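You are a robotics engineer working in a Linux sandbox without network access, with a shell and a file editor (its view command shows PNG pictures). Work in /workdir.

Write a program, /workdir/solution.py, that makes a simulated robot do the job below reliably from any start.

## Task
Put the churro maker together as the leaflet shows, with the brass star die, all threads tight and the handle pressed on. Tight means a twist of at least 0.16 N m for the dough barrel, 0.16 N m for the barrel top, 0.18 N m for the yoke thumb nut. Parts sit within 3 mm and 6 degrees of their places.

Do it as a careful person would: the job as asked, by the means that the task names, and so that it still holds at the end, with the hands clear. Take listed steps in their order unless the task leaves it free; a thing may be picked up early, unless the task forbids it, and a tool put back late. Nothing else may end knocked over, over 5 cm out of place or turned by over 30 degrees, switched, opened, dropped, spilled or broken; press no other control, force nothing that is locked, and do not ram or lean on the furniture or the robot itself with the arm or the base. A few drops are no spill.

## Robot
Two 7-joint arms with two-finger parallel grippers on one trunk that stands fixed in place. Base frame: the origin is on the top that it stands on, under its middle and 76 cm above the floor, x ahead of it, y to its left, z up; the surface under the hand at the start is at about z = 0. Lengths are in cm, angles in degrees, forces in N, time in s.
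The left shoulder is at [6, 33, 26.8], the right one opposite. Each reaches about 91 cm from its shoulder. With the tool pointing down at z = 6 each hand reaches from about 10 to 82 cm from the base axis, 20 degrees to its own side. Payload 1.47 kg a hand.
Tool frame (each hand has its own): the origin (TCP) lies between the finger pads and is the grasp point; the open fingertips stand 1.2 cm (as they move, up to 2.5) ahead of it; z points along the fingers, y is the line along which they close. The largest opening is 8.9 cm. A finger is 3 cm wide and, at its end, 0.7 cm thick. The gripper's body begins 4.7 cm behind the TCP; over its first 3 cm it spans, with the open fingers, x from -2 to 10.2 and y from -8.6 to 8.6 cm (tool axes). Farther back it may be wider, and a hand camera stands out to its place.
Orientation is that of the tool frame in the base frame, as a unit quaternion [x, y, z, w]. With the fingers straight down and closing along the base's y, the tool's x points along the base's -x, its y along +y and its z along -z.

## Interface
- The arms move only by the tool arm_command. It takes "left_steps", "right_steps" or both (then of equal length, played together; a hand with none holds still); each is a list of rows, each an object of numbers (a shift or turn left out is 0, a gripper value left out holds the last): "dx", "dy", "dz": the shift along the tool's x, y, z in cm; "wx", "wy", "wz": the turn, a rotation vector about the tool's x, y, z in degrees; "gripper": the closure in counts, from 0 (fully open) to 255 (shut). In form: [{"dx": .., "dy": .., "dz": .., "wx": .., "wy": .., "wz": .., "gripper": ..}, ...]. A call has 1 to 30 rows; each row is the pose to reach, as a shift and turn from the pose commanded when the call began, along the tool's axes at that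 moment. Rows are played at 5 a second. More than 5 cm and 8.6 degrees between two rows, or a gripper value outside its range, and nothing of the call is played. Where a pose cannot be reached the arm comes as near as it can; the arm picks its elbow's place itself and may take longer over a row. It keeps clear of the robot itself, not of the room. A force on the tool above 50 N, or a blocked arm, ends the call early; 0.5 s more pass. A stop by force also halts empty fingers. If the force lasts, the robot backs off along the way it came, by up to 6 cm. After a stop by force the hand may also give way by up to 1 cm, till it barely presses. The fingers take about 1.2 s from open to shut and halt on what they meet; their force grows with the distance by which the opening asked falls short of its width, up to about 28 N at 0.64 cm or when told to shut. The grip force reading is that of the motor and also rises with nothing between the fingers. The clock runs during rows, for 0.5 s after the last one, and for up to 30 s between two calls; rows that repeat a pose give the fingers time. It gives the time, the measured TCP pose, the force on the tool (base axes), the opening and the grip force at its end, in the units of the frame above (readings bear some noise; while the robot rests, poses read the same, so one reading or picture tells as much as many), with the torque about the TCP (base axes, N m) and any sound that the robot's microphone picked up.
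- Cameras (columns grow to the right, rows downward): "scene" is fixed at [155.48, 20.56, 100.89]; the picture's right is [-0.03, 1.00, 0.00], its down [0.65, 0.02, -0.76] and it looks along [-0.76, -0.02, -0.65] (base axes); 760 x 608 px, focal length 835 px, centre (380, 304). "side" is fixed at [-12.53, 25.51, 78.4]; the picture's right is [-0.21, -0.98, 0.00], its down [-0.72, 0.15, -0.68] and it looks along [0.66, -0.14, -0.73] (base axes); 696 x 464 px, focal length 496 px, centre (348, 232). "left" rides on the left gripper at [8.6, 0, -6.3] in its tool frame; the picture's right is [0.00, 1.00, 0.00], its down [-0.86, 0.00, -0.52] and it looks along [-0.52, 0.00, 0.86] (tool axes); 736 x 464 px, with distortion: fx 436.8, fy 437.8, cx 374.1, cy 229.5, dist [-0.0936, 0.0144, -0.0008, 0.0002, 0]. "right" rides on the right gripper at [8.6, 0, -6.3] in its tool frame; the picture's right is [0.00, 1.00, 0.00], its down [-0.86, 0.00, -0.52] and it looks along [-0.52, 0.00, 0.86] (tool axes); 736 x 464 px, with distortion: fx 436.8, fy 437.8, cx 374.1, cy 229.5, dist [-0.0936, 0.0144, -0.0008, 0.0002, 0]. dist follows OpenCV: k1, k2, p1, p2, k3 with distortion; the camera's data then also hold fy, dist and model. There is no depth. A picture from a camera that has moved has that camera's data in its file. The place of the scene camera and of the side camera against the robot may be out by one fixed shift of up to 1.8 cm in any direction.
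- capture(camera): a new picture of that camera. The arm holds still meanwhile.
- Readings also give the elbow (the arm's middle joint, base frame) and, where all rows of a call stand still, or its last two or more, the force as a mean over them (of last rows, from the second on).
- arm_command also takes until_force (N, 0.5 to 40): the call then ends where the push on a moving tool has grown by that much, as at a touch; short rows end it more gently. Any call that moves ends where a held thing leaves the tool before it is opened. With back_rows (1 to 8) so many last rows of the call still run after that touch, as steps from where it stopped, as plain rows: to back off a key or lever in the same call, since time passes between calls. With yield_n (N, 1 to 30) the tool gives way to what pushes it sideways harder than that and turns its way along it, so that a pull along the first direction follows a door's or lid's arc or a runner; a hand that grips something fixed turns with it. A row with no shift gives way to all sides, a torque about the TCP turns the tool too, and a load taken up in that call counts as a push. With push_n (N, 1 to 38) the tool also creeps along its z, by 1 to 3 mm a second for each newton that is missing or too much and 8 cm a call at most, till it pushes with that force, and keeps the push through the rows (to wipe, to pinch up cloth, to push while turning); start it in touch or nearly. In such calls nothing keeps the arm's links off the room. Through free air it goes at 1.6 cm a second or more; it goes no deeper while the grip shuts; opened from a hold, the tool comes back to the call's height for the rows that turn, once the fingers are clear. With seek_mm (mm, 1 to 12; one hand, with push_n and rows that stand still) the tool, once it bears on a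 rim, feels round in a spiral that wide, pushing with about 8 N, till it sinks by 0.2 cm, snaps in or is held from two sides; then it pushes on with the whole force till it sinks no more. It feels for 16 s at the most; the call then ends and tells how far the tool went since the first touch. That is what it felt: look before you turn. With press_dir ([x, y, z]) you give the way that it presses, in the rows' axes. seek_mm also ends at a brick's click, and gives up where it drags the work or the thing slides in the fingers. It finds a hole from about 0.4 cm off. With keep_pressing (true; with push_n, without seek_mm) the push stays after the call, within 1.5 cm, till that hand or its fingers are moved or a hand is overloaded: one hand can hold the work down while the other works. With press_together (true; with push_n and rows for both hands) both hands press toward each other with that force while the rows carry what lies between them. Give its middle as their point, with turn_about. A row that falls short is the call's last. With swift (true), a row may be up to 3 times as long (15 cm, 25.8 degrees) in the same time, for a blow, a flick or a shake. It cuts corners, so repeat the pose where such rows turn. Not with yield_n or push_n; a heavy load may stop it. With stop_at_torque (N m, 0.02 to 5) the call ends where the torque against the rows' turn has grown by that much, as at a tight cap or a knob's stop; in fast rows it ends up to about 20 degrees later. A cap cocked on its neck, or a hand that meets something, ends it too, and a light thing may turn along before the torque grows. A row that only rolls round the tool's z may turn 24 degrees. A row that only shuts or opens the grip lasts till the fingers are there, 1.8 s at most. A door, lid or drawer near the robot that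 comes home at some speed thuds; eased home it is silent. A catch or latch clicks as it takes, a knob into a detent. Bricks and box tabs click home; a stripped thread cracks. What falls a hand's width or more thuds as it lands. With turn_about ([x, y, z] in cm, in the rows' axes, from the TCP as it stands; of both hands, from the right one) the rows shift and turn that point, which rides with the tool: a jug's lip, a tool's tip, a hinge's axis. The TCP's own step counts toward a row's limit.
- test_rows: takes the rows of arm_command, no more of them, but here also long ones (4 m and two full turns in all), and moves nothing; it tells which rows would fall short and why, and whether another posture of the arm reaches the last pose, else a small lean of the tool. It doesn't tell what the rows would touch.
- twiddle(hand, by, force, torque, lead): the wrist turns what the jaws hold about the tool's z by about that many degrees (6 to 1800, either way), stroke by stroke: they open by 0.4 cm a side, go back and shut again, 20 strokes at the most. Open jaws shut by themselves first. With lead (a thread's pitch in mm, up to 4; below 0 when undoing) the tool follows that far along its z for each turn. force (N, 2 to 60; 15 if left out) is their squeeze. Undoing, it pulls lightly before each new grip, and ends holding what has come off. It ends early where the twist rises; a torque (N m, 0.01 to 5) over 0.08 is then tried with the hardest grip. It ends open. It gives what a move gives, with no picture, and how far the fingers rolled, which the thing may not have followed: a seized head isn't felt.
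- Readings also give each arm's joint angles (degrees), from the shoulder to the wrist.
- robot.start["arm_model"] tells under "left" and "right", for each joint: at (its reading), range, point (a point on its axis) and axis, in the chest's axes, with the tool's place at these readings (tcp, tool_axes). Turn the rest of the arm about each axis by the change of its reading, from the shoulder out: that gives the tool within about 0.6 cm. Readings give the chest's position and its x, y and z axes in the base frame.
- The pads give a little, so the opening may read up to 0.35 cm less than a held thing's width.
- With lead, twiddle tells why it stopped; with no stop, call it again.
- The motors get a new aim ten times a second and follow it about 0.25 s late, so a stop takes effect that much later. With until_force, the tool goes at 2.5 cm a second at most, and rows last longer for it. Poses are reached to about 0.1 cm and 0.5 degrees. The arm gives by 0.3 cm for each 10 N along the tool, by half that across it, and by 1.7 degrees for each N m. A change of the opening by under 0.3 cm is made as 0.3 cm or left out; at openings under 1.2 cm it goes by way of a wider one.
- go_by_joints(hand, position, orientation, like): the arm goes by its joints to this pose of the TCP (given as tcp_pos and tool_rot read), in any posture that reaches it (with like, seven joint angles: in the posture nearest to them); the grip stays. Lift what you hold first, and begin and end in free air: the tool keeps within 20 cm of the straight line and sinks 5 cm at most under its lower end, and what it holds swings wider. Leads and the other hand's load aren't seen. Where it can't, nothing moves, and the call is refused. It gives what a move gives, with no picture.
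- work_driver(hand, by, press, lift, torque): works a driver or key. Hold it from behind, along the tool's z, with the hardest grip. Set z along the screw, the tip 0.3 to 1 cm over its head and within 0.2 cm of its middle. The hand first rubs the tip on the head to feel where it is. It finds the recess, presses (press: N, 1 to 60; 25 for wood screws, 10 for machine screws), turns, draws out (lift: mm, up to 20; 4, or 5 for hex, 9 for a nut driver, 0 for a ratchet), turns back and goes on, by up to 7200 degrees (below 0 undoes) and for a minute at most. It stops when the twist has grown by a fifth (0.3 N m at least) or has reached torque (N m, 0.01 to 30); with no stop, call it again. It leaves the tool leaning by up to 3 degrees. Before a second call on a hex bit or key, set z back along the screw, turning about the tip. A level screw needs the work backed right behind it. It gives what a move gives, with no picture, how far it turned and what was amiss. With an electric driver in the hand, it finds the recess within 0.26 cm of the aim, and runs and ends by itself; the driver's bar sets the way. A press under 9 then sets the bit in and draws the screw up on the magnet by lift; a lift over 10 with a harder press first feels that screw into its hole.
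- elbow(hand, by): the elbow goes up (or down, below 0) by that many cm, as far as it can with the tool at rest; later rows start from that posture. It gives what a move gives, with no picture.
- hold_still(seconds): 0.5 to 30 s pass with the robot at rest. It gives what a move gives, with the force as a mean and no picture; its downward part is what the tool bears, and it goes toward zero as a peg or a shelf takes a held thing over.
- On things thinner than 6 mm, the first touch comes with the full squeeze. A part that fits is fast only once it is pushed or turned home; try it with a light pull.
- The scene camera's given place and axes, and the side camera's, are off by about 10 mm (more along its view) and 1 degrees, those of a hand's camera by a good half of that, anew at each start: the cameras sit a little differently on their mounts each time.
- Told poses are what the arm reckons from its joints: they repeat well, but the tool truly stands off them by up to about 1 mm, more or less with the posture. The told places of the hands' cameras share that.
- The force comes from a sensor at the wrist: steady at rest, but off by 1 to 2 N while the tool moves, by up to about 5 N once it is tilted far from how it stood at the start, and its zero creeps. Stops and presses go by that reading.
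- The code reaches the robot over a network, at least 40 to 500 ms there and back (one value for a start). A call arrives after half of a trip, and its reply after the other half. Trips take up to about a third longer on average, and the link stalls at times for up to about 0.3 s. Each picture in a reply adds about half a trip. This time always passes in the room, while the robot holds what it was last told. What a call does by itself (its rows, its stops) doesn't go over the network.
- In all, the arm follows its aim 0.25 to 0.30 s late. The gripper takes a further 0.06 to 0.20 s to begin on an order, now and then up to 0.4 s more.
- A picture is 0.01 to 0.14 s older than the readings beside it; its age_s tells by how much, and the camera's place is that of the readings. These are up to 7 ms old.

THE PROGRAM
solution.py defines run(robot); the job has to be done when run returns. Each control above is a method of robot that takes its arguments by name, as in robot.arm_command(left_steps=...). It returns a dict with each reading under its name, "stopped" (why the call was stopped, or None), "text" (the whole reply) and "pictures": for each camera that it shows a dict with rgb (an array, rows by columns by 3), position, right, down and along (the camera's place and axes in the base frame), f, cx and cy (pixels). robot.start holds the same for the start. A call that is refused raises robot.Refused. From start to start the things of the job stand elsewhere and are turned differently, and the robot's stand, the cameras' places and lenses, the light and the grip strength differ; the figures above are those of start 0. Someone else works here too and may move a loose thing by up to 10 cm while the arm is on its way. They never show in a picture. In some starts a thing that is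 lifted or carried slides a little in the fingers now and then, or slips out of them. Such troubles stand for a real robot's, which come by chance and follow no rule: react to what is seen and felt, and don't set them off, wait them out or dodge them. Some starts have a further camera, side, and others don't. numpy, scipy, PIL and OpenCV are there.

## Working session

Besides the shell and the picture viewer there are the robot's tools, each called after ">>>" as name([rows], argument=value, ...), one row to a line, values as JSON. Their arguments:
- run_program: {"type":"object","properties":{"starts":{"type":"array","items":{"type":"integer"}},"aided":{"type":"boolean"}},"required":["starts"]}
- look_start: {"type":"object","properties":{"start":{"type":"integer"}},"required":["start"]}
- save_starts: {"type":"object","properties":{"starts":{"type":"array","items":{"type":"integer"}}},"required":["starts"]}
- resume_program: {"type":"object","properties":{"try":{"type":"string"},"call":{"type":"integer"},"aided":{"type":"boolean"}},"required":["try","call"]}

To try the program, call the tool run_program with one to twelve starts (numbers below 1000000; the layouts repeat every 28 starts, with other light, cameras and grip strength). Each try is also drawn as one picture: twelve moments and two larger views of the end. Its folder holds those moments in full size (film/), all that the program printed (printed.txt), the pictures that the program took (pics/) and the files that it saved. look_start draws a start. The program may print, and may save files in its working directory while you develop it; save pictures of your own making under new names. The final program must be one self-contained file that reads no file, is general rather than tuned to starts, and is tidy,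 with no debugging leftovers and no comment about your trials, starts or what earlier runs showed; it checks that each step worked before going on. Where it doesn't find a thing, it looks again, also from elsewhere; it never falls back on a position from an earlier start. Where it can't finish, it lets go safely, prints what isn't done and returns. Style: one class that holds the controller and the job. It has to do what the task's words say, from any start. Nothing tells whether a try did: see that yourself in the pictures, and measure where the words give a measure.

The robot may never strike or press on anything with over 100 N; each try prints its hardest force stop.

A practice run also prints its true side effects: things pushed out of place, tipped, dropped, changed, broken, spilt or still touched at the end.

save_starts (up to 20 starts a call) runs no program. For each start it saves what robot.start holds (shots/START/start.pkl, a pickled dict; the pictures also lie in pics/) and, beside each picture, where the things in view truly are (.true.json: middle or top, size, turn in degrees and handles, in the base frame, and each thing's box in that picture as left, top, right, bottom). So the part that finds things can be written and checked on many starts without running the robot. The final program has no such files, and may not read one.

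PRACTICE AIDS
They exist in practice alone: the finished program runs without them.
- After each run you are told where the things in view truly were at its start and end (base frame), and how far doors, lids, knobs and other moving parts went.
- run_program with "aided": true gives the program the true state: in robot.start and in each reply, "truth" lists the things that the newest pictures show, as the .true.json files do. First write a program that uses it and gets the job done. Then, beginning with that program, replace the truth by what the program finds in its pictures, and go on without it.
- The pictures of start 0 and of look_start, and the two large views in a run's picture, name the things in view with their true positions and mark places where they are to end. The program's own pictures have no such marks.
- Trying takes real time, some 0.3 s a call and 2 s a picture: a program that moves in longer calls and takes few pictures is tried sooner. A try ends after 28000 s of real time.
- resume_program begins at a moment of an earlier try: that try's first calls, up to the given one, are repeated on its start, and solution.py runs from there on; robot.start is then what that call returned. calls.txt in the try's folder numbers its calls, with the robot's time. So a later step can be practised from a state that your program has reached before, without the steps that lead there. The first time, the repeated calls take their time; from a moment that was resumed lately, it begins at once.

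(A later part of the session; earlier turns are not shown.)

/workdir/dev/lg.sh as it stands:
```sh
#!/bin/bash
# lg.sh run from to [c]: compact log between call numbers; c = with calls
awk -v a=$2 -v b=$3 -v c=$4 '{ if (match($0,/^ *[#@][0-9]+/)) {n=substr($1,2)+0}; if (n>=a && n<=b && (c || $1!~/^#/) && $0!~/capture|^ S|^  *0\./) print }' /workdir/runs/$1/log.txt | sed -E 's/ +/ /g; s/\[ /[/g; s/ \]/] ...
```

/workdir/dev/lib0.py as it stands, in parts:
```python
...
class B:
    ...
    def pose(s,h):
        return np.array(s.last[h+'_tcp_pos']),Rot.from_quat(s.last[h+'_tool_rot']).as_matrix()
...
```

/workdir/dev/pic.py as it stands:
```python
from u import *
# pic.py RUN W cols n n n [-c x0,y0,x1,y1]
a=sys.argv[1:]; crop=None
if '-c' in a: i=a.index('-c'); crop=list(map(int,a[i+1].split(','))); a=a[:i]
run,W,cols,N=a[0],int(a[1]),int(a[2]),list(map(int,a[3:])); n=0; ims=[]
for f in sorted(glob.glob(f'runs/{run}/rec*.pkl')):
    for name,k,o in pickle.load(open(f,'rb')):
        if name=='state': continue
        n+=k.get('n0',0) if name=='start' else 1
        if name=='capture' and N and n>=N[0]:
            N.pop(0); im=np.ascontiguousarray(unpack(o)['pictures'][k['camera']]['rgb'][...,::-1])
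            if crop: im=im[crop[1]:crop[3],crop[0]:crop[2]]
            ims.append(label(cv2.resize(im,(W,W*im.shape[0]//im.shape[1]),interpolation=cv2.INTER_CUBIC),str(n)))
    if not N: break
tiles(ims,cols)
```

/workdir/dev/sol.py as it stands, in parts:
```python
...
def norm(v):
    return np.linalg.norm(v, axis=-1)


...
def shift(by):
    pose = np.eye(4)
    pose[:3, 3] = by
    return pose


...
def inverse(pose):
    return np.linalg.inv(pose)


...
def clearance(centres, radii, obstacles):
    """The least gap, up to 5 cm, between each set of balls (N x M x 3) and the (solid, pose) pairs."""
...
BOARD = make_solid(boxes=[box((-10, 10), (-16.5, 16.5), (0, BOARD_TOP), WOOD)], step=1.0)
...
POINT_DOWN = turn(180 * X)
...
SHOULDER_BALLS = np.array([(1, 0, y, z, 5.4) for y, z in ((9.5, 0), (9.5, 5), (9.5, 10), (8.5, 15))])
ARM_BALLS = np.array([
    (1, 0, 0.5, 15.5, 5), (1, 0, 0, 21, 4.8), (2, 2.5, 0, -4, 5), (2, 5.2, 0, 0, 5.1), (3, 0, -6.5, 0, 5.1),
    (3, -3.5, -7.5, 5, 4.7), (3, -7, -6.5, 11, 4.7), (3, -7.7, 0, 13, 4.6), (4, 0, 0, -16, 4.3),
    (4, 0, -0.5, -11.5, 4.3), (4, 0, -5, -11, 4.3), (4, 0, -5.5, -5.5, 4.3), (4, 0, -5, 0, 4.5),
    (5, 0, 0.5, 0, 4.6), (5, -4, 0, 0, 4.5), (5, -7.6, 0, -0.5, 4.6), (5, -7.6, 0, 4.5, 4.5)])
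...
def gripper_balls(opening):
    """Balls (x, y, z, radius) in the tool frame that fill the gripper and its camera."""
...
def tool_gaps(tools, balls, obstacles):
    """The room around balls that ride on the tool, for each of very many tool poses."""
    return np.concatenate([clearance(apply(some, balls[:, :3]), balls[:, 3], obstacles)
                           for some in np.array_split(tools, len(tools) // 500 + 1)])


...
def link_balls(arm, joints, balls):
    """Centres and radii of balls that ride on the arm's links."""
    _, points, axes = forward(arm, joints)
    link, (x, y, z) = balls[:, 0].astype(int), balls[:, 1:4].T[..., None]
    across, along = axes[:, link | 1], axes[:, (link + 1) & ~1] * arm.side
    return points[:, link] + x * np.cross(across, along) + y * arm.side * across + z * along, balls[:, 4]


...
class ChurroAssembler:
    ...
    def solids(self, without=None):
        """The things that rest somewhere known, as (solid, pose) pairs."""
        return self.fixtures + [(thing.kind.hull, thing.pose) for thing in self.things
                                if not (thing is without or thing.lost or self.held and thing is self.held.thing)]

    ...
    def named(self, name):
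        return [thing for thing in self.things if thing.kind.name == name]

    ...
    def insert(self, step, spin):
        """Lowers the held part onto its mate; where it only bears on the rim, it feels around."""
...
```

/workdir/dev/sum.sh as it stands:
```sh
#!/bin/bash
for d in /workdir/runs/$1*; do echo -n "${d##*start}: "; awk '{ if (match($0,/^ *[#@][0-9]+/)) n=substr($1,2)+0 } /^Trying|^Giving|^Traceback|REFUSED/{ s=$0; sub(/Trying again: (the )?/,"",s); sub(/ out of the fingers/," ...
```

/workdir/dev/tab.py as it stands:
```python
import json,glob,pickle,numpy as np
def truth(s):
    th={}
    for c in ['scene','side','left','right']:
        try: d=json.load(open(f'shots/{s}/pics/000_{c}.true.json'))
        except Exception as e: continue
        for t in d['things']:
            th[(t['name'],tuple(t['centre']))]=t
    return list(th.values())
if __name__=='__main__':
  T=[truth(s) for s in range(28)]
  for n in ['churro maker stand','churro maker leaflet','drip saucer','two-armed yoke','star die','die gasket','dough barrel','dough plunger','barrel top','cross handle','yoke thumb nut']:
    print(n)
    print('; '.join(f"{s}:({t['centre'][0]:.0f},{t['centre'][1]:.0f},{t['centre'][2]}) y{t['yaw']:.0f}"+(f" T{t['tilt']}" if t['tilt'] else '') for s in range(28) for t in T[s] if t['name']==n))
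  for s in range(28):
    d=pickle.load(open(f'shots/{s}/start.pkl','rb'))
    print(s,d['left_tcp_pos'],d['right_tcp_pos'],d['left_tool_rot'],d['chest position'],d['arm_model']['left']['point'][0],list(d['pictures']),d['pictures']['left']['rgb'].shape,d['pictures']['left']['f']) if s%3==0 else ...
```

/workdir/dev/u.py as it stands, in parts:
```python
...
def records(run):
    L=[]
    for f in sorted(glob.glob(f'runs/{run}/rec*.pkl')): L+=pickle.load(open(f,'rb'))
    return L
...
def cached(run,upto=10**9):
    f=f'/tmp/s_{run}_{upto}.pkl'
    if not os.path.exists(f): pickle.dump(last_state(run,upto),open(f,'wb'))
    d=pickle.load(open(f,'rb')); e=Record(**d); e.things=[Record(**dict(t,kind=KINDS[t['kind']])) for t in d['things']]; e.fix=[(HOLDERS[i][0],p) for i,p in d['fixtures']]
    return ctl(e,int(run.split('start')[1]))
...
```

>>> run_program(starts=[144,145,149,152,156,157,161,162,163,164,165,166], aided=true)

```text
start 144: the program ran to its end; ended at 1196 s after 681 calls; force stops 0; side effects: none; picture: runs/022_start144/film.png
truly, at the start (base frame, cm): churro maker stand middle [43.8, 30.7, 4.4], turned 41.0 degrees; drip saucer middle [32.6, 15.8, 1.7], turned 56.0 degrees; two-armed yoke middle [14.8, 19.2, 1.8], turned 173.0 degrees; star die middle [43.0, 0.0, 1.6], turned 84.0 degrees; die gasket middle [27.1, 7.5, 1.9], turned 56.0 degrees; dough plunger middle [55.7, 68.5, 8.2], turned 172.0 degrees; yoke thumb nut middle [62.4, 41.9, 2.0], turned 50.0 degrees; yoke thumb nut middle [55.5, 61.6, 2.0], turned -86.0 degrees; dough barrel middle [48.5, 55.8, 3.6], turned -44.0 degrees; barrel top middle [59.0, 51.0, 2.0], turned -10.0 degrees; cross handle middle [65.0, 64.0, 1.7], turned -43.0 degrees; plain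 die middle [41.0, 10.3, 2.6], turned 56.0 degrees; churro die board middle [29.0, 12.2, 1.2], turned 56.0 degrees; churro maker leaflet middle [20.9, 61.2, 13.3], turned 56.0 degrees; churro barrel board middle [57.9, 55.5, 0.7], turned 56.0 degrees
truly, at the end (base frame, cm): churro maker stand middle [43.7, 30.8, 4.4], turned 40.0 degrees; drip saucer middle [43.7, 30.7, 2.6], turned 6.0 degrees; two-armed yoke middle [43.8, 30.8, 7.5], turned -140.0 degrees; star die middle [43.7, 30.8, 7.7], turned 23.0 degrees; die gasket middle [43.8, 30.8, 9.2], turned 93.0 degrees; dough plunger middle [43.8, 30.8, 16.8], turned 92.0 degrees; yoke thumb nut middle [39.0, 26.7, 8.7], turned 86.0 degrees; yoke thumb nut middle [48.4, 34.8, 8.7], turned -147.0 degrees; dough barrel middle [43.8, 30.8, 13.2], turned 57.0 degrees; barrel top middle [43.8, 30.8, 18.8], turned -36.0 degrees; cross handle middle [43.8, 30.8, 24.0], turned -140.0 degrees; plain die middle [40.9, 10.3, 2.6], turned 56.0 degrees; churro maker leaflet middle [20.9, 61.2, 13.3], turned 56.0 degrees
END sim 1196 real 1689 cpu 116 calls 681

start 145: the program ran to its end; ended at 881 s after 471 calls; force stops 0; side effects: cp barrel on the floor; picture: runs/022_start145/film.png
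truly, at the start (base frame, cm): churro maker stand middle [50.7, 32.7, 4.4], turned 51.0 degrees; drip saucer middle [39.2, 15.2, 1.7], turned 48.0 degrees; two-armed yoke middle [22.3, 19.6, 1.8], turned -85.0 degrees; star die middle [43.1, -5.3, 1.8], turned -119.0 degrees; die gasket middle [32.4, 7.8, 1.9], turned 48.0 degrees; dough plunger middle [61.0, 58.4, 8.2], turned -173.0 degrees; yoke thumb nut middle [63.9, 69.8, 1.1], turned 108.0 degrees; yoke thumb nut middle [70.8, 60.8, 2.0], turned 147.0 degrees; dough barrel middle [69.0, 48.4, 3.6], turned -103.0 degrees; barrel top middle [85.6, 57.8, 1.1], turned 117.0 degrees; cross handle middle [80.0, 38.7, 2.0], turned -146.0 degrees; churro maker leaflet middle [33.2, 60.6, 13.3], turned 42.0 degrees; plain die middle [46.5, 8.5, 2.6], turned 48.0 degrees; churro die board middle [35.0, 12.2, 1.2], turned 48.0 degrees; churro barrel board middle [70.2, 50.6, 0.7], turned 48.0 degrees
truly, at the end (base frame, cm): churro maker stand middle [50.7, 32.7, 4.4], turned 51.0 degrees; drip saucer middle [50.7, 32.7, 2.6], turned 158.0 degrees; two-armed yoke middle [50.8, 32.7, 7.5], turned 51.0 degrees; star die middle [50.7, 32.8, 7.7], turned -178.0 degrees; die gasket middle [50.7, 32.8, 9.3], turned 89.0 degrees; dough plunger middle [61.0, 58.4, 8.2], turned -173.0 degrees; yoke thumb nut middle [54.6, 37.5, 8.7], turned -17.0 degrees; yoke thumb nut middle [46.8, 27.9, 8.7], turned -19.0 degrees; dough barrel middle [137.5, -13.2, -73.3], turned -121.0 degrees; barrel top middle [85.6, 57.8, 1.1], turned 117.0 degrees; cross handle middle [80.0, 38.7, 2.0], turned -146.0 degrees; churro maker leaflet middle [33.2, 60.6, 13.3], turned 42.0 degrees; churro die board middle [35.0, 12.2, 1.2], turned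 47.0 degrees
truly, parts that move: capper bell slides from 0 (shut) to 20 (open) mm: -0 at the start, -0 to -0 on the way, -0 at the end
Giving up: the barrel isn't found. Not fitted: barrel, plunger, barrel top, handle.
END sim 881 real 1157 cpu 103 calls 471

start 149: the program ran to its end; ended at 1583 s after 708 calls; force stops 0; side effects: none; picture: runs/022_start149/film.png
truly, at the start (base frame, cm): churro maker stand middle [46.3, 24.4, 4.4], turned 46.0 degrees; drip saucer middle [22.0, 23.7, 1.7], turned 4.0 degrees; two-armed yoke middle [15.1, 8.0, 1.8], turned -162.0 degrees; star die middle [34.4, -7.9, 2.5], turned 93.0 degrees; die gasket middle [24.6, 2.2, 1.9], turned 46.0 degrees; dough plunger middle [73.1, 64.3, 0.9], turned -43.0 degrees; yoke thumb nut middle [66.6, 28.8, 2.0], turned -129.0 degrees; yoke thumb nut middle [78.8, 42.6, 2.0], turned 66.0 degrees; dough barrel middle [53.9, 50.6, 3.6], turned -92.0 degrees; barrel top middle [65.5, 48.1, 2.0], turned 20.0 degrees; cross handle middle [72.7, 35.4, 2.0], turned -42.0 degrees; churro maker leaflet middle [30.3, 53.9, 13.3], turned 46.0 degrees; plain die middle [38.8, 2.4, 2.6], turned 46.0 degrees; churro barrel board middle [63.7, 43.7, 0.7], turned 46.0 degrees; churro die board middle [27.4, 6.5, 1.2], turned 46.0 degrees
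truly, at the end (base frame, cm): churro maker stand middle [46.2, 24.4, 4.4], turned 46.0 degrees; drip saucer middle [46.3, 24.3, 2.6], turned 20.0 degrees; two-armed yoke middle [46.3, 24.4, 7.5], turned 46.0 degrees; star die middle [46.2, 24.4, 7.7], turned 140.0 degrees; die gasket middle [46.2, 24.5, 9.2], turned 87.0 degrees; dough plunger middle [46.3, 24.4, 16.8], turned 139.0 degrees; yoke thumb nut middle [41.9, 20.0, 8.7], turned -140.0 degrees; yoke thumb nut middle [50.6, 28.8, 8.7], turned 46.0 degrees; dough barrel middle [46.3, 24.4, 13.2], turned 104.0 degrees; barrel top middle [46.3, 24.4, 18.8], turned 60.0 degrees; cross handle middle [46.3, 24.4, 24.0], turned 46.0 degrees; churro maker leaflet middle [30.3, 53.9, 13.3], turned 46.0 degrees
Trying again: there is no clear way.
END sim 1583 real 2059 cpu 168 calls 708

start 152: the program ran to its end; ended at 1080 s after 620 calls; force stops 0; side effects: none; picture: runs/022_start152/film.png
truly, at the start (base frame, cm): churro maker stand middle [46.1, -11.9, 4.4], turned 66.0 degrees; drip saucer middle [44.5, -30.8, 1.7], turned 77.0 degrees; two-armed yoke middle [35.1, -33.8, 1.8], turned 77.0 degrees; star die middle [37.0, -48.4, 1.6], turned -24.0 degrees; die gasket middle [42.3, -40.6, 1.9], turned 77.0 degrees; dough plunger middle [59.5, 27.8, 7.3], turned -128.0 degrees; yoke thumb nut middle [39.1, 20.5, 2.0], turned 129.0 degrees; yoke thumb nut middle [66.5, 9.8, 2.0], turned 162.0 degrees; dough barrel middle [43.2, 13.1, 6.4], turned 77.0 degrees; barrel top middle [57.2, 17.2, 2.0], turned 167.0 degrees; cross handle middle [51.1, 31.7, 1.6], turned -111.0 degrees; churro maker leaflet middle [20.1, 5.5, 13.3], turned 78.0 degrees; churro barrel board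 middle [54.0, 15.2, 0.7], turned 77.0 degrees; churro die board middle [42.4, -35.5, 1.2], turned 77.0 degrees; plain die middle [54.3, -33.0, 2.6], turned 77.0 degrees
truly, at the end (base frame, cm): churro maker stand middle [46.0, -11.8, 4.4], turned 66.0 degrees; drip saucer middle [46.1, -11.8, 2.6], turned 83.0 degrees; two-armed yoke middle [46.0, -11.9, 7.5], turned 66.0 degrees; star die middle [46.1, -11.8, 7.7], turned -111.0 degrees; die gasket middle [46.1, -11.9, 9.2], turned 122.0 degrees; dough plunger middle [46.0, -11.9, 16.8], turned -152.0 degrees; yoke thumb nut middle [48.6, -6.2, 8.7], turned -129.0 degrees; yoke thumb nut middle [43.5, -17.5, 8.7], turned 128.0 degrees; dough barrel middle [46.0, -11.9, 13.2], turned -163.0 degrees; barrel top middle [46.0, -11.9, 18.8], turned 63.0 degrees; cross handle middle [46.0, -11.9, 24.0], turned -114.0 degrees; crown capper middle [4.0, -82.6, 18.5], turned 167.0 degrees; churro maker leaflet middle [20.1, 5.5, 13.3], turned 78.0 degrees
END sim 1080 real 1512 cpu 94 calls 620

start 156: the program ran to its end; ended at 1660 s after 805 calls; force stops 0; side effects: none; picture: runs/022_start156/film.png
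truly, at the start (base frame, cm): churro maker stand middle [54.9, 0.3, 4.4], turned 58.0 degrees; drip saucer middle [36.9, -12.1, 1.7], turned 48.0 degrees; two-armed yoke middle [24.3, -25.7, 0.9], turned -43.0 degrees; star die middle [35.5, -23.5, 2.5], turned 38.0 degrees; die gasket middle [30.1, -19.5, 1.9], turned 48.0 degrees; dough plunger middle [86.5, 32.7, 1.1], turned -10.0 degrees; yoke thumb nut middle [81.6, 12.1, 1.1], turned -129.0 degrees; yoke thumb nut middle [71.4, 41.7, 1.1], turned -1.0 degrees; dough barrel middle [57.1, 28.9, 3.6], turned 31.0 degrees; barrel top middle [74.0, 12.6, 2.0], turned 40.0 degrees; cross handle middle [67.9, 18.6, 2.0], turned -109.0 degrees; churro maker leaflet middle [31.5, 33.4, 13.3], turned 45.0 degrees; plain die middle [44.3, -18.8, 2.6], turned 48.0 degrees; churro barrel board middle [67.8, 23.3, 0.7], turned 48.0 degrees; churro die board middle [32.8, -15.1, 1.2], turned 48.0 degrees
truly, at the end (base frame, cm): churro maker stand middle [54.9, 0.3, 4.4], turned 58.0 degrees; drip saucer middle [54.9, 0.3, 2.6], turned 46.0 degrees; two-armed yoke middle [54.9, 0.3, 7.5], turned -122.0 degrees; star die middle [54.9, 0.3, 7.7], turned 7.0 degrees; die gasket middle [54.9, 0.3, 9.2], turned 86.0 degrees; dough plunger middle [54.9, 0.3, 16.8], turned -175.0 degrees; yoke thumb nut middle [51.5, -4.9, 8.7], turned -90.0 degrees; yoke thumb nut middle [58.2, 5.6, 8.7], turned -102.0 degrees; dough barrel middle [54.9, 0.3, 13.2], turned 34.0 degrees; barrel top middle [54.9, 0.3, 18.8], turned 3.0 degrees; cross handle middle [54.9, 0.3, 24.0], turned -123.0 degrees; churro maker leaflet middle [32.5, 32.6, 13.3], turned 48.0 degrees
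Trying again: the fingers met something on the way to the thumb nut.
END sim 1660 real 2200 cpu 223 calls 805

start 157: the program ran to its end; ended at 1184 s after 652 calls; force stops 0; side effects: none; picture: runs/022_start157/film.png
truly, at the start (base frame, cm): churro maker stand middle [51.4, 12.1, 4.4], turned 35.0 degrees; drip saucer middle [34.4, 3.5, 1.7], turned 39.0 degrees; two-armed yoke middle [20.4, 5.7, 1.8], turned -130.0 degrees; star die middle [33.8, -13.7, 2.5], turned -142.0 degrees; die gasket middle [26.6, -2.7, 1.9], turned 39.0 degrees; dough plunger middle [65.4, 32.6, 8.2], turned 133.0 degrees; yoke thumb nut middle [73.7, 19.6, 2.0], turned 107.0 degrees; yoke thumb nut middle [75.1, 48.4, 1.2], turned 126.0 degrees; dough barrel middle [79.1, 34.8, 3.5], turned 42.0 degrees; barrel top middle [82.8, 26.6, 2.0], turned 59.0 degrees; cross handle middle [76.1, 41.4, 2.0], turned -156.0 degrees; churro maker leaflet middle [35.4, 48.9, 13.3], turned 40.0 degrees; plain die middle [40.7, -4.3, 2.6], turned 39.0 degrees; churro die board middle [29.9, 1.2, 1.2], turned 39.0 degrees; churro barrel board middle [70.4, 33.8, 0.7], turned 39.0 degrees
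truly, at the end (base frame, cm): churro maker stand middle [51.3, 12.2, 4.4], turned 35.0 degrees; drip saucer middle [51.4, 12.2, 2.6], turned 15.0 degrees; two-armed yoke middle [51.4, 12.3, 7.5], turned 35.0 degrees; star die middle [51.3, 12.3, 7.7], turned 179.0 degrees; die gasket middle [51.3, 12.3, 9.2], turned 84.0 degrees; dough plunger middle [51.4, 12.3, 16.8], turned 34.0 degrees; yoke thumb nut middle [46.3, 8.7, 8.7], turned -21.0 degrees; yoke thumb nut middle [56.4, 15.8, 8.7], turned -39.0 degrees; dough barrel middle [51.4, 12.3, 13.2], turned 4.0 degrees; barrel top middle [51.4, 12.3, 18.8], turned 47.0 degrees; cross handle middle [51.4, 12.3, 24.0], turned -145.0 degrees; churro maker leaflet middle [35.4, 48.9, 13.3], turned 40.0 degrees
END sim 1184 real 1665 cpu 150 calls 652

start 161: the program ran to its end; ended at 531 s after 274 calls; force stops 6, the hardest at 50 N; side effects: none; picture: runs/022_start161/film.png
truly, at the start (base frame, cm): churro maker stand middle [45.2, 32.5, 4.4], turned 64.0 degrees; drip saucer middle [34.5, 13.2, 1.7], turned 54.0 degrees; two-armed yoke middle [20.5, 0.7, 0.9], turned -35.0 degrees; star die middle [17.5, 19.5, 2.5], turned 19.0 degrees; die gasket middle [28.6, 5.2, 1.9], turned 54.0 degrees; dough plunger middle [59.8, 63.6, 8.2], turned 59.0 degrees; yoke thumb nut middle [72.8, 37.8, 1.1], turned 106.0 degrees; yoke thumb nut middle [78.6, 44.2, 1.2], turned 55.0 degrees; dough barrel middle [47.1, 56.8, 3.6], turned 175.0 degrees; barrel top middle [78.1, 55.5, 1.5], turned -165.0 degrees; cross handle middle [63.8, 52.6, 2.0], turned -98.0 degrees; churro maker leaflet middle [24.9, 57.1, 13.3], turned 57.0 degrees; plain die middle [42.6, 7.3, 2.6], turned 54.0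 degrees; churro die board middle [30.8, 9.8, 1.2], turned 54.0 degrees; churro barrel board middle [61.5, 51.7, 0.7], turned 54.0 degrees
truly, at the end (base frame, cm): churro maker stand middle [45.2, 32.5, 4.4], turned 64.0 degrees; drip saucer middle [45.2, 32.6, 2.6], turned -137.0 degrees; two-armed yoke middle [21.0, -0.3, 0.9], turned -37.0 degrees; star die middle [16.2, 19.6, 1.6], turned 29.0 degrees; die gasket middle [28.7, 4.0, 1.9], turned 57.0 degrees; dough plunger middle [59.8, 63.6, 8.2], turned 59.0 degrees; yoke thumb nut middle [72.8, 37.8, 1.1], turned 106.0 degrees; yoke thumb nut middle [78.6, 44.2, 1.2], turned 55.0 degrees; dough barrel middle [47.1, 56.8, 3.6], turned 175.0 degrees; barrel top middle [78.1, 55.5, 1.5], turned -165.0 degrees; cross handle middle [63.8, 52.6, 2.0], turned -98.0 degrees; churro maker leaflet middle [24.9, 57.1, 13.3], turned 57.0 degrees
Giving up: the yoke didn't get into its place. Not fitted: yoke, thumb nut, thumb nut, star die, gasket, barrel, plunger, barrel tEND sim 531 real 672 cpu 96 calls 274

start 162: the program ran to its end; ended at 1274 s after 677 calls; force stops 0; side effects: none; picture: runs/022_start162/film.png
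truly, at the start (base frame, cm): churro maker stand middle [49.3, -9.6, 4.4], turned 95.0 degrees; drip saucer middle [44.8, -28.4, 1.7], turned 79.0 degrees; two-armed yoke middle [35.5, -31.7, 1.8], turned 79.0 degrees; star die middle [25.2, -27.4, 1.6], turned 62.0 degrees; die gasket middle [42.9, -38.2, 1.9], turned 79.0 degrees; dough plunger middle [54.8, 21.1, 8.2], turned -162.0 degrees; yoke thumb nut middle [39.8, 32.6, 1.1], turned 148.0 degrees; yoke thumb nut middle [59.5, 12.0, 2.0], turned 173.0 degrees; dough barrel middle [43.2, 16.4, 3.6], turned 4.0 degrees; barrel top middle [61.3, 27.6, 1.7], turned 72.0 degrees; cross handle middle [69.9, 13.4, 1.7], turned -91.0 degrees; churro barrel board middle [52.9, 17.9, 0.7], turned 79.0 degrees; churro maker leaflet middle [18.2, 7.0, 13.3], turned 78.0 degrees; churro die board middle [42.9, -33.1, 1.2], turned 79.0 degrees; plain die middle [54.6, -30.3, 2.6], turned 79.0 degrees
truly, at the end (base frame, cm): churro maker stand middle [49.2, -9.6, 4.4], turned 95.0 degrees; drip saucer middle [49.2, -9.6, 2.6], turned 99.0 degrees; two-armed yoke middle [49.3, -9.6, 7.5], turned -86.0 degrees; star die middle [49.3, -9.7, 7.7], turned 160.0 degrees; die gasket middle [49.3, -9.7, 9.2], turned 110.0 degrees; dough plunger middle [49.3, -9.6, 16.8], turned -143.0 degrees; yoke thumb nut middle [48.7, -3.4, 8.7], turned -152.0 degrees; yoke thumb nut middle [49.7, -15.7, 8.7], turned -163.0 degrees; dough barrel middle [49.3, -9.6, 13.2], turned -42.0 degrees; barrel top middle [49.3, -9.6, 18.8], turned 140.0 degrees; cross handle middle [49.3, -9.6, 24.0], turned -86.0 degrees; capper bell middle [6.2, -79.9, 26.5], slid to -0.0 (shut 0.0, open 2.0); crown capper middle [5.9, -81.4, 18.5], turned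 169.0 degrees; churro maker leaflet middle [18.3, 7.0, 13.3], turned 77.0 degrees; unsealed sauce bottle middle [-10.4, -60.4, 10.7], turned 169.0 degrees
truly, parts that move: capper bell slides from 0 (shut) to 20 (open) mm: -0 at the start, -0 to -0 on the way, -0 at the end
END sim 1274 real 1734 cpu 124 calls 677

start 163: the program ran to its end; ended at 1558 s after 729 calls; force stops 0; side effects: none; picture: runs/022_start163/film.png
truly, at the start (base frame, cm): churro maker stand middle [49.7, 31.6, 4.4], turned 70.0 degrees; drip saucer middle [35.4, 18.9, 1.7], turned 53.0 degrees; two-armed yoke middle [20.1, 18.4, 1.8], turned -142.0 degrees; star die middle [40.2, 4.4, 2.5], turned -9.0 degrees; die gasket middle [29.4, 10.9, 1.9], turned 53.0 degrees; dough plunger middle [61.5, 76.1, 7.3], turned -121.0 degrees; yoke thumb nut middle [69.1, 44.5, 2.0], turned 77.0 degrees; yoke thumb nut middle [73.8, 47.7, 2.0], turned 95.0 degrees; dough barrel middle [52.5, 64.6, 3.8], turned 13.0 degrees; barrel top middle [65.4, 51.8, 2.0], turned 106.0 degrees; cross handle middle [79.3, 64.6, 1.1], turned 101.0 degrees; plain die middle [43.4, 12.9, 2.6], turned 53.0 degrees; churro die board middle [31.6, 15.5, 1.2], turned 53.0 degrees; churro maker leaflet middle [24.9, 64.7, 13.3], turned 46.0 degrees; churro barrel board middle [62.8, 57.1, 0.7], turned 53.0 degrees
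truly, at the end (base frame, cm): churro maker stand middle [49.7, 31.6, 4.4], turned 70.0 degrees; drip saucer middle [49.6, 31.6, 2.6], turned 4.0 degrees; two-armed yoke middle [49.7, 31.7, 7.5], turned -111.0 degrees; star die middle [49.8, 31.7, 7.7], turned 91.0 degrees; die gasket middle [49.8, 31.7, 9.3], turned 83.0 degrees; dough plunger middle [49.7, 31.7, 16.8], turned -174.0 degrees; yoke thumb nut middle [47.5, 25.8, 8.7], turned 173.0 degrees; yoke thumb nut middle [51.8, 37.4, 8.7], turned -128.0 degrees; dough barrel middle [49.7, 31.7, 13.2], turned -130.0 degrees; barrel top middle [49.7, 31.7, 18.8], turned -104.0 degrees; cross handle middle [79.3, 64.6, 1.1], turned 101.0 degrees; plain die middle [43.4, 12.9, 2.6], turned 53.0 degrees; churro die board middle [31.6, 15.5, 1.2], turned 53.0 degrees
Giving up: the handle didn't get into its place. Not fitted: handle.
END sim 1558 real 1964 cpu 131 calls 729

start 164: the program ran to its end; ended at 1311 s after 643 calls; force stops 0; side effects: none; picture: runs/022_start164/film.png
truly, at the start (base frame, cm): churro maker stand middle [51.3, 31.1, 4.4], turned 64.0 degrees; drip saucer middle [35.5, 15.0, 1.7], turned 56.0 degrees; two-armed yoke middle [19.2, 8.3, 1.8], turned -153.0 degrees; star die middle [31.2, -2.7, 1.6], turned -153.0 degrees; die gasket middle [29.8, 6.8, 1.9], turned 56.0 degrees; dough plunger middle [64.4, 77.0, 1.0], turned -17.0 degrees; yoke thumb nut middle [59.9, 43.6, 2.0], turned -138.0 degrees; yoke thumb nut middle [70.0, 62.7, 1.1], turned -61.0 degrees; dough barrel middle [48.4, 58.4, 3.6], turned -98.0 degrees; barrel top middle [61.2, 52.9, 2.0], turned 128.0 degrees; cross handle middle [67.5, 56.7, 2.0], turned 146.0 degrees; plain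 die middle [43.7, 9.4, 2.6], turned 56.0 degrees; churro die board middle [31.8, 11.5, 1.2], turned 56.0 degrees; churro maker leaflet middle [24.0, 58.5, 13.3], turned 50.0 degrees
truly, at the end (base frame, cm): churro maker stand middle [51.3, 31.1, 4.4], turned 64.0 degrees; drip saucer middle [51.3, 31.2, 2.6], turned 104.0 degrees; two-armed yoke middle [51.3, 31.2, 7.5], turned 64.0 degrees; star die middle [51.3, 31.2, 7.7], turned 90.0 degrees; die gasket middle [51.4, 31.2, 9.2], turned 105.0 degrees; dough plunger middle [51.3, 31.2, 16.8], turned -128.0 degrees; yoke thumb nut middle [48.5, 25.5, 8.7], turned -80.0 degrees; yoke thumb nut middle [54.0, 36.7, 8.7], turned -8.0 degrees; dough barrel middle [51.3, 31.2, 13.2], turned -6.0 degrees; barrel top middle [51.3, 31.2, 18.9], turned -24.0 degrees; cross handle middle [51.3, 31.2, 24.0], turned 65.0 degrees; churro maker leaflet middle [24.0, 58.5, 13.3], turned 50.0 degrees; plain die middle [43.7, 9.4, 2.6], turned 56.0 degrees
END sim 1310 real 1795 cpu 149 calls 643

start 165: the program ran to its end; ended at 1292 s after 750 calls; force stops 0; side effects: none; picture: runs/022_start165/film.png
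truly, at the start (base frame, cm): churro maker stand middle [52.0, 0.2, 4.4], turned 77.0 degrees; drip saucer middle [50.9, -19.0, 1.7], turned 77.0 degrees; two-armed yoke middle [33.4, -23.5, 1.8], turned 127.0 degrees; star die middle [61.0, -28.5, 2.5], turned 175.0 degrees; die gasket middle [48.6, -28.7, 1.9], turned 77.0 degrees; dough plunger middle [74.1, 37.9, 7.3], turned -22.0 degrees; yoke thumb nut middle [73.3, 18.2, 2.0], turned -155.0 degrees; yoke thumb nut middle [50.8, 38.6, 2.0], turned -131.0 degrees; dough barrel middle [57.5, 29.6, 3.6], turned -3.0 degrees; barrel top middle [60.5, 41.1, 1.1], turned 160.0 degrees; cross handle middle [70.0, 29.1, 2.0], turned -21.0 degrees; churro maker leaflet middle [22.1, 17.1, 13.3], turned 81.0 degrees; plain die middle [60.6, -21.2, 2.6], turned 77.0 degrees; churro die board middle [48.8, -23.6, 1.2], turned 77.0 degrees; churro barrel board middle [60.4, 27.1, 0.7], turned 77.0 degrees
truly, at the end (base frame, cm): churro maker stand middle [52.0, 0.3, 4.4], turned 77.0 degrees; drip saucer middle [52.0, 0.3, 2.6], turned 4.0 degrees; two-armed yoke middle [52.0, 0.3, 7.5], turned 77.0 degrees; star die middle [52.0, 0.2, 7.7], turned 13.0 degrees; die gasket middle [52.0, 0.3, 9.2], turned 108.0 degrees; dough plunger middle [52.0, 0.3, 16.8], turned -141.0 degrees; yoke thumb nut middle [50.6, -5.8, 8.7], turned 94.0 degrees; yoke thumb nut middle [53.4, 6.3, 8.7], turned 72.0 degrees; dough barrel middle [52.0, 0.3, 13.2], turned -116.0 degrees; barrel top middle [52.0, 0.3, 18.9], turned 83.0 degrees; cross handle middle [52.0, 0.3, 24.0], turned -104.0 degrees; crown capper middle [10.3, -70.7, 18.5], turned 167.0 degrees; churro maker leaflet middle [22.1, 17.1, 13.3], turned 81.0 degrees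; unsealed sauce bottle middle [-5.3, -49.2, 10.7], turned 167.0 degrees
Trying again: the yoke has turned in the fingers.
END sim 1292 real 1807 cpu 149 calls 750

start 166: the program ran to its end; ended at 1193 s after 563 calls; force stops 0; side effects: none; picture: runs/022_start166/film.png
truly, at the start (base frame, cm): churro maker stand middle [49.9, 7.4, 4.4], turned 59.0 degrees; drip saucer middle [41.1, -13.4, 1.7], turned 57.0 degrees; two-armed yoke middle [23.8, -16.8, 1.8], turned -97.0 degrees; star die middle [48.3, -27.2, 2.5], turned 0.0 degrees; die gasket middle [35.6, -21.8, 1.9], turned 57.0 degrees; dough plunger middle [69.6, 43.6, 7.3], turned 119.0 degrees; yoke thumb nut middle [73.8, 11.4, 2.0], turned 44.0 degrees; yoke thumb nut middle [79.1, 17.9, 2.0], turned -164.0 degrees; dough barrel middle [52.4, 30.3, 3.5], turned 125.0 degrees; barrel top middle [69.2, 23.8, 2.0], turned 145.0 degrees; cross handle middle [65.6, 36.2, 2.0], turned -54.0 degrees; plain die middle [49.5, -18.9, 2.6], turned 57.0 degrees; churro die board middle [37.5, -17.1, 1.2], turned 57.0 degrees; churro maker leaflet middle [26.5, 32.4, 13.3], turned 58.0 degrees
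truly, at the end (base frame, cm): churro maker stand middle [49.9, 7.4, 4.4], turned 59.0 degrees; drip saucer middle [49.8, 7.3, 2.6], turned 41.0 degrees; two-armed yoke middle [49.9, 7.4, 7.5], turned -122.0 degrees; star die middle [49.9, 7.4, 7.7], turned 27.0 degrees; die gasket middle [49.9, 7.4, 9.3], turned 84.0 degrees; dough plunger middle [69.6, 43.6, 7.3], turned 119.0 degrees; yoke thumb nut middle [46.6, 2.1, 8.7], turned -19.0 degrees; yoke thumb nut middle [53.1, 12.7, 8.7], turned -140.0 degrees; dough barrel middle [49.9, 7.4, 13.2], turned -162.0 degrees; barrel top middle [69.2, 23.8, 2.0], turned 145.0 degrees; cross handle middle [65.6, 36.2, 2.0], turned -54.0 degrees; churro maker leaflet middle [26.5, 32.4, 13.3], turned 58.0 degrees; capper bell middle [-14.0, -46.9, 26.5], slid to -0.0 (shut 0.0, open 2.0); capper lever middle [-15.6, -49.4, 50.7], turned to -80.0 degrees (shut -80.0, open 20.0)
truly, parts that move: capper bell slides from 0 (shut) to 20 (open) mm: -0 at the start, -0 to -0 on the way, -0 at the end; capper lever turns from -80 (shut) to 20 (open) degrees: -80 at the start, -80 to -80 on the way, -80 at the end
Giving up: the plunger isn't found. Not fitted: plunger, barrel top, handle.
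END sim 1193 real 1549 cpu 137 calls 563
```

```bash
cd /workdir; sort -k2 -n /tmp/mem.txt | tail -1; dev/sum.sh 022 | cut -c1-600
```

```text
03:07:49 2536 254700 python3.13 253880 python3.13
144: 94 down 398 down (671 snap) 673 press 
145: 285 star die slipped. 397 down (411 thud,) 411 barrel slipped. (412 thud) 419 LOST 426 LOST 437 LOST 469 LOST 469 Giving up: the barrel isn't found.  
149: 92 there is no clear way. + 450 down 539 down 560 down (698 snap) 700 press 
152: (610 snap) 612 press 
156: 107 fingers didn't get the yoke. + 144 down 189 fingers met something on the way to the thumb nut. + + + 254 down 542 down 633 down 654 down (795 snap) 797 press 
157: 209 down 229 down 418 down 439 down (641 snap) 644 press 
161: 90 fingers didn't get the yoke. + + + + 159 fingers met something on the way to the yoke. + 186 fingers didn't get the yoke. + + + + + + 272 Giving up: the yoke didn't get into its place.  
162: 321   #321 REFUSED go_by_joints it found no way there; nothing m 328 down 440 down 632 down (667 snap) 669 press 
163: (60 thud) 60 drip saucer slipped. 141 thumb nut slipped. 425 down 446 down 623 handle can't be gripped where it seems to lie. + + + + + + + + + + + + + 727 Giving up: the handle didn't get into its place.  
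164: 390 down 476 down 497 down (633 snap) 635 press 
165: 98 yoke has turned in the fingers. 105 down 513 down 534 down (740 snap) 742 press 
166: 229 down 423 down 443 down 514 LOST 521 LOST 536 LOST 561 LOST 561 Giving up: the plunger isn't found.  
```

```bash
cd /workdir; dev/lg.sh 022_start161 60 130 | head -30; grep "^ S" runs/022_start161/log.txt | cut -c1-100 | sed -E 's/ +/ /g'
```

```text
@63 held: [-.01 .01 2.6] ax[.5 -.16] drip saucer tilt.1 rel[.04 -.03 3.8] err[.06 . .09] [.71]
@65 line_up: seat[45.23 32.54] off[. .] [.71 .65]
@67 held: [-.08 .03 2.67] ax[.93 -.13] drip saucer tilt.6 rel[-.05 -.04 3.78] err[.04 -.02 .08] [.73]
@69 insert: True z1.81 [.71 .65 .73]
@78 inspect: =.86 drip saucer rel[.08 . 1.89] err[.07 .06 .09] [.77 .74 .87 .86]
@78 plan: left cost2.79 lean0/2 g[-4.7 . 2.8] [60.23 25.09 .03]
@85 inspect: =.71 yoke err[.05 -.02 .01] [.53 .7 .71 .85 .72]
@85 plan: left cost1.77 lean0/0 g[.78 .45 2.69] seat
Trying again: the fingers didn't get the yoke.
@92 plan: left cost2.07 lean0/0 g[.78 .45 2.69] seat
@99 inspect: =.68 yoke err[.08 -.07 .01] [.53 .72 .68 .28 .68 .73]
@99 plan: left cost1.96 lean0/0 g[-. -. 2.69] seat
Trying again: the fingers didn't get the yoke.
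@106 plan: left cost2.27 lean0/0 g[-. -. 2.69] seat
@113 inspect: =.73 yoke err[.03 -.03 .01] [.54 .71 .73 .86 .73]
@113 plan: left cost2.24 lean0/0 g[-. -. 2.69] seat
Trying again: the fingers didn't get the yoke.
@120 plan: left cost2.54 lean0/0 g[-. -. 2.69] seat
@127 inspect: =.69 yoke err[.09 -.04 .02] [.54 .71 .69 .87 .72]
@127 plan: left cost2.52 lean0/0 g[-. -. 2.69] seat
 S stand at[45.22 32.58 4.34] tilt0.1 rel[0. 0. 0.] err[ 0.02 0.08 -0.06] ttilt0 
 S leaflet at[26.77 56.11 13.47] tilt60.0 err[ 1.87 -0.99 0.17] ttilt0 
 S board at[30.86 9.8 0.4 ] tilt0.1 err[ 0.06 -0. -0.8 ] ttilt0 
 S board at[61.59 51.82 0.45] tilt0.1 err[ 0.09 0.12 -0.25] ttilt0 
 S gasket at[28.74 5.2 1.86] tilt0.1 err[ 0.14 -0. -0.04] ttilt0 
 S barrel top at[78.12 55.59 1.64] tilt9.7 err[0.02 0.09 0.14] ttilt9 
 S drip saucer at[34.57 13.23 1.98] tilt4.4 err[0.07 0.03 0.28] ttilt0 
 S star die at[17.64 19.48 2.51] tilt1.3 err[ 0.14 -0.02 0.01] ttilt0 
 S plain die at[42.7 7.33 2.61] tilt0.9 err[0.1 0.03 0.01] ttilt0 
 S handle at[63.88 52.73 2.15] tilt0.5 err[0.08 0.13 0.15] ttilt0 
 S thumb nut at[72.8 37.96 1.27] tilt1.2 err[0. 0.16 0.17] ttilt0 
 S thumb nut at[78.6 44.35 1.38] tilt90.7 err[-0. 0.15 0.18] ttilt90 
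 S plunger at[59.77 63.67 8.27] tilt0.3 err[-0.03 0.07 0.07] ttilt0 
 S yoke at[20.58 0.68 0.85] tilt1.7 err[ 0.08 -0.02 -0.05] ttilt0 
 S barrel at[47.13 56.9 3.72] tilt94.2 err[0.03 0.1 0.12] ttilt94 
 S [0.76 0.34 0.74 0.48 0.77 0.54 0.55 0.4 0.59 0.67 0.74 0.66 0.58 0.59 0.68 0.65 0.71 0.61] [0.58
```

```bash
cd /workdir; dev/lg.sh 022_start161 86 272 c | grep -B2 "^Trying" | grep -v "^Trying\|^--" | head -16;  dev/lg.sh 022_start156 100 250 c | grep -B2 "^Trying" | grep -v "^Trying\|^--"; python3 dev/pic.py 022_start161 520 3 83 87 101; cp v/a.png v/b.png; python3 dev/pic.py 022_start156 520 3 104 118 187; python3 -c "
import cv2,numpy as np; cv2.imwrite('v/a.png',np.vstack([cv2.imread('v/b.png'),cv2.imread('v/a.png')]))"
```

```text
 #89 arm l p[19.7,.76,2.79] F[-.3,.3,2.8] Tz.04 w7.01/.5 
 #90 arm l p[19.84,.58,3.31] F[.3,2.4,12.9] Tz-.15 w5.05/15.9 
 #103 arm l p[20.58,.59,2.83] F[.2,-.1,1.2] Tz.0 w7.01/.4  row 13 : t
 #104 arm l p[20.73,.39,3.32] F[1.3,4.1,13.5] Tz-.08 w5.08/16.5 
 #117 arm l p[20.61,.5,2.81] F[.1,-.3,.8] Tz.0 w6.97/.1  row 14 : t
 #118 arm l p[20.77,.31,3.31] F[-.1,3.0,11.8] Tz-.02 w5.08/16.6 
 #131 arm l p[20.66,.39,2.79] F[-.9,.3,3.1] Tz.03 w7.01/.5 
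 #132 arm l p[20.92,.1,3.31] F[.8,1.0,11.0] Tz.01 w5.08/16.3 
 #145 arm l p[19.9,.31,2.78] F[-.2,.2,3.2] Tz.01 w7.01/1.1 
 #146 arm l p[20.07,.06,3.32] F[.7,2.2,12.2] Tz-.05 w5.08/15.8 
 #158 arm l p[19.95,.05,6.66] F[.2,-.1,.3] Tz.0 w7.01/.1 
 #159 arm l p[19.93,.01,2.81] F[.7,.1,1.2] Tz-.01 w7.01/.2  row 13 : t
 #171 arm l p[21.16,-.79,6.75] F[.1,.3,.0] Tz.0 w7.01/.1 
 #172 arm l p[21.17,-.83,2.82] F[.0,.0,1.0] Tz.01 w7.01/.4  row 13 : t
 #185 arm l p[19.92,.08,2.78] F[-.6,.0,3.3] Tz.02 w7.01/1.5 
 #186 arm l p[20.08,-.12,3.31] F[-1.7,3.1,16.7] Tz.05 w5.05/16.4 
 #106 arm r p[24.2,-25.7,3.08] F[.6,-1.1,1.2] Tz-.06 w6.98/.3 
 #107 arm r p[24.44,-25.56,3.37] F[-1.1,2.4,11.5] Tz.04 w5.26/15.8 
 #120 arm r p[24.18,-25.44,3.02] F[-.5,-.9,2.3] Tz.02 w6.98/.3 
 #121 arm r p[24.5,-25.32,3.4] F[1.5,1.4,9.9] Tz.03 w5.23/14.7 
 #188 arm l p[78.93,12.15,7.87] F[.0,-1.0,.1] Tz.07 w3.67/.0 
 #189 arm l p[81.26,12.04,5.08] F[.0,-.5,.1] Tz.05 w3.71/.1  row 13 : t
 #202 arm l p[77.45,12.21,7.0] F[-.2,-1.0,.1] Tz.13 w3.78/.0 
 #203 arm l p[80.61,12.09,4.04] F[.0,-.8,-.1] Tz.1 w3.78/.1 
 #216 arm l p[79.09,11.48,7.85] F[.0,-.7,.2] Tz.07 w3.74/.0 
 #217 arm l p[81.02,11.88,5.41] F[.1,-.7,.0] Tz.05 w3.74/.0  row 13 : t
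 #229 arm l p[78.88,12.25,7.82] F[-.3,-.5,.1] Tz.05 w3.74/.0 
 #230 arm l p[81.25,12.04,4.34] F[.0,-.7,.0] Tz.06 w3.74/.0 
```

View /workdir/v/a.png

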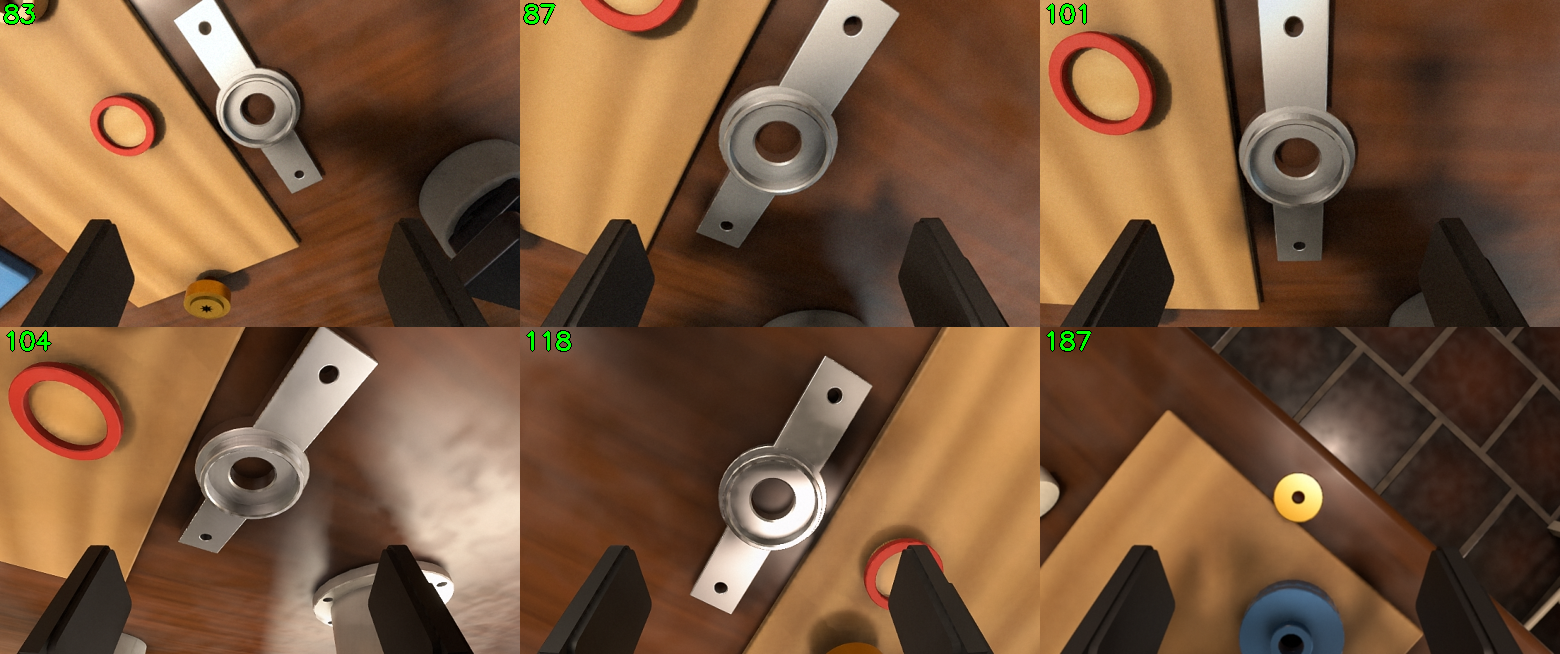

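```bash
cd /workdir; cat > /tmp/a.py <<'E'
import sys; sys.path.insert(0,'/workdir/dev')
from u import *
for run,N in (('022_start161',range(85,272)),('022_start156',(189,203,217,230))):
    n=0
    for name,k,o in records(run):
        if name=='state': continue
        n+=name!='start'
        if n in N and not isinstance(o,str) and o.get('stopped') and (len(N)<9 or 'changed' not in o['stopped']): print(n,name,k.get('until_force'),o['stopped'][:170])
c=cached('022_start161',99); t=c.named('yoke')[0]; b=c.named('board')[0]; print('yoke in board',(inverse(b.pose)@t.pose)[:3,3],t.pose[2],b.pose[2])
T=t.pose@shift(2.69*Z)@POINT_DOWN
for w in (7,6.4,5.8): print(w,tool_gaps(T[None],gripper_balls(w),[(BOARD,b.pose)]))
c=cached('022_start156',187); R=[r for r in records('022_start156') if r[0]!='state']
for n in (189,203,217,230,243,244):
    q=np.array([R[n][2]['left_joint angles']]); print(n,q,clearance(*link_balls(c.arms['left'],q,SHOULDER_BALLS),c.solids()),clearance(*link_balls(c.arms['left'],q,ARM_BALLS),c.solids()))
n=0;l=None
for n,(name,k,o) in enumerate(R):
    for t in (not isinstance(o,str) and o.get('truth')) or []:
        if 'leaflet' in t['name'] and (l is None or norm(np.array(t['centre'])-l)>.15): l=np.array(t['centre']); print(n,l,t['yaw'],end='; ')
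print(c.named('leaflet')[0].pose)
E
python3 /tmp/a.py; dev/lg.sh 022_start156 178 246 | grep plan
```

```text
201 arm_command None stopped in row 1 (left hand): the force on the tool passed its limit at 50 N (the readings are from after the stop); the commanded pose is now the measured one
215 arm_command None stopped in row 1 (left hand): the force on the tool passed its limit at 50 N (the readings are from after the stop); the commanded pose is now the measured one
228 arm_command None stopped in row 1 (left hand): the force on the tool passed its limit at 50 N (the readings are from after the stop); the commanded pose is now the measured one
243 arm_command None stopped in row 1 (left hand): the force on the tool passed its limit at 50 N (the readings are from after the stop); the commanded pose is now the measured one
257 arm_command None stopped in row 1 (left hand): the force on the tool passed its limit at 50 N (the readings are from after the stop); the commanded pose is now the measured one
271 arm_command None stopped in row 1 (left hand): the force on the tool passed its limit at 50 N (the readings are from after the stop); the commanded pose is now the measured one
189 arm_command 4 stopped in row 13 (left hand): the arm was blocked (upper arm on something outside); the commanded pose is now the measured one
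217 arm_command 4 stopped in row 13 (left hand): the arm was blocked (upper arm on something outside); the commanded pose is now the measured one
yoke in board [-13.55   2.81   0.07] [-0.   -0.    1.    0.01] [ 0.   -0.    1.   -0.05]
7 [-0.02]
6.4 [-0.17]
5.8 [-0.03]
189 [[ 17.6  58.3  -1.9  69.5 -16.2  23.5  29.5]] [-0.49] [2.55]
203 [[ 33.4  59.8 -22.7  83.6  -1.1  -3.   29.1]] [1.34] [2.15]
217 [[  19.7   59.6   -2.4   64.6  -26.1   32.2 -127.8]] [-0.53] [2.22]
230 [[ 17.4  59.3  -1.7  68.6 -14.9  23.8  28. ]] [-0.67] [2.31]
243 [[ 37.5  51.3 -25.4  94.8  -4.3  -4.8  31.9]] [3.23] [4.08]
244 [[ 32.5  59.6 -22.   83.6  -3.9  -3.   31.4]] [1.22] [2.2]
0 [31.5 33.4 13.3] 45.0; 248 [32.  32.7 13.3] 47.0; 255 [32.4 32.7 13.3] 48.0; [[ 0.7  -0.36  0.62 38.54]
 [ 0.72  0.35 -0.6  26.94]
 [-0.    0.87  0.5   0.62]
 [ 0.    0.    0.    1.  ]]
@178 plan: left cost4.87 lean30/37 g[-.28 -.07 3.95] [51.89 19.94 .]
@185 plan: left cost5.08 lean30/30 g[-.29 . 3.95] [62.39 19.94 .9]
@191 plan: left cost5.43 lean45/45 g[-.87 . 3.8] [62.39 19.94 .9]
@198 plan: left cost5.46 lean45/45 g[-.87 . 3.8] [62.39 19.94 .9]
@205 plan: left cost5.85 lean30/30 g[-.28 -.07 3.95] [51.89 19.94 .]
@213 plan: left cost5.83 lean30/30 g[-.28 -.07 3.95] [51.89 19.94 .]
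@219 plan: left cost6.70 lean30/30 g[-.29 . 3.95] [62.39 19.94 .9]
@226 plan: left cost6.66 lean30/30 g[-.29 . 3.95] [62.39 19.94 .9]
@232 plan: left cost6.99 lean45/45 g[-.87 . 3.8] [62.39 19.94 .9]
@239 plan: left cost7.00 lean45/45 g[-.87 . 3.8] [62.39 19.94 .9]
```

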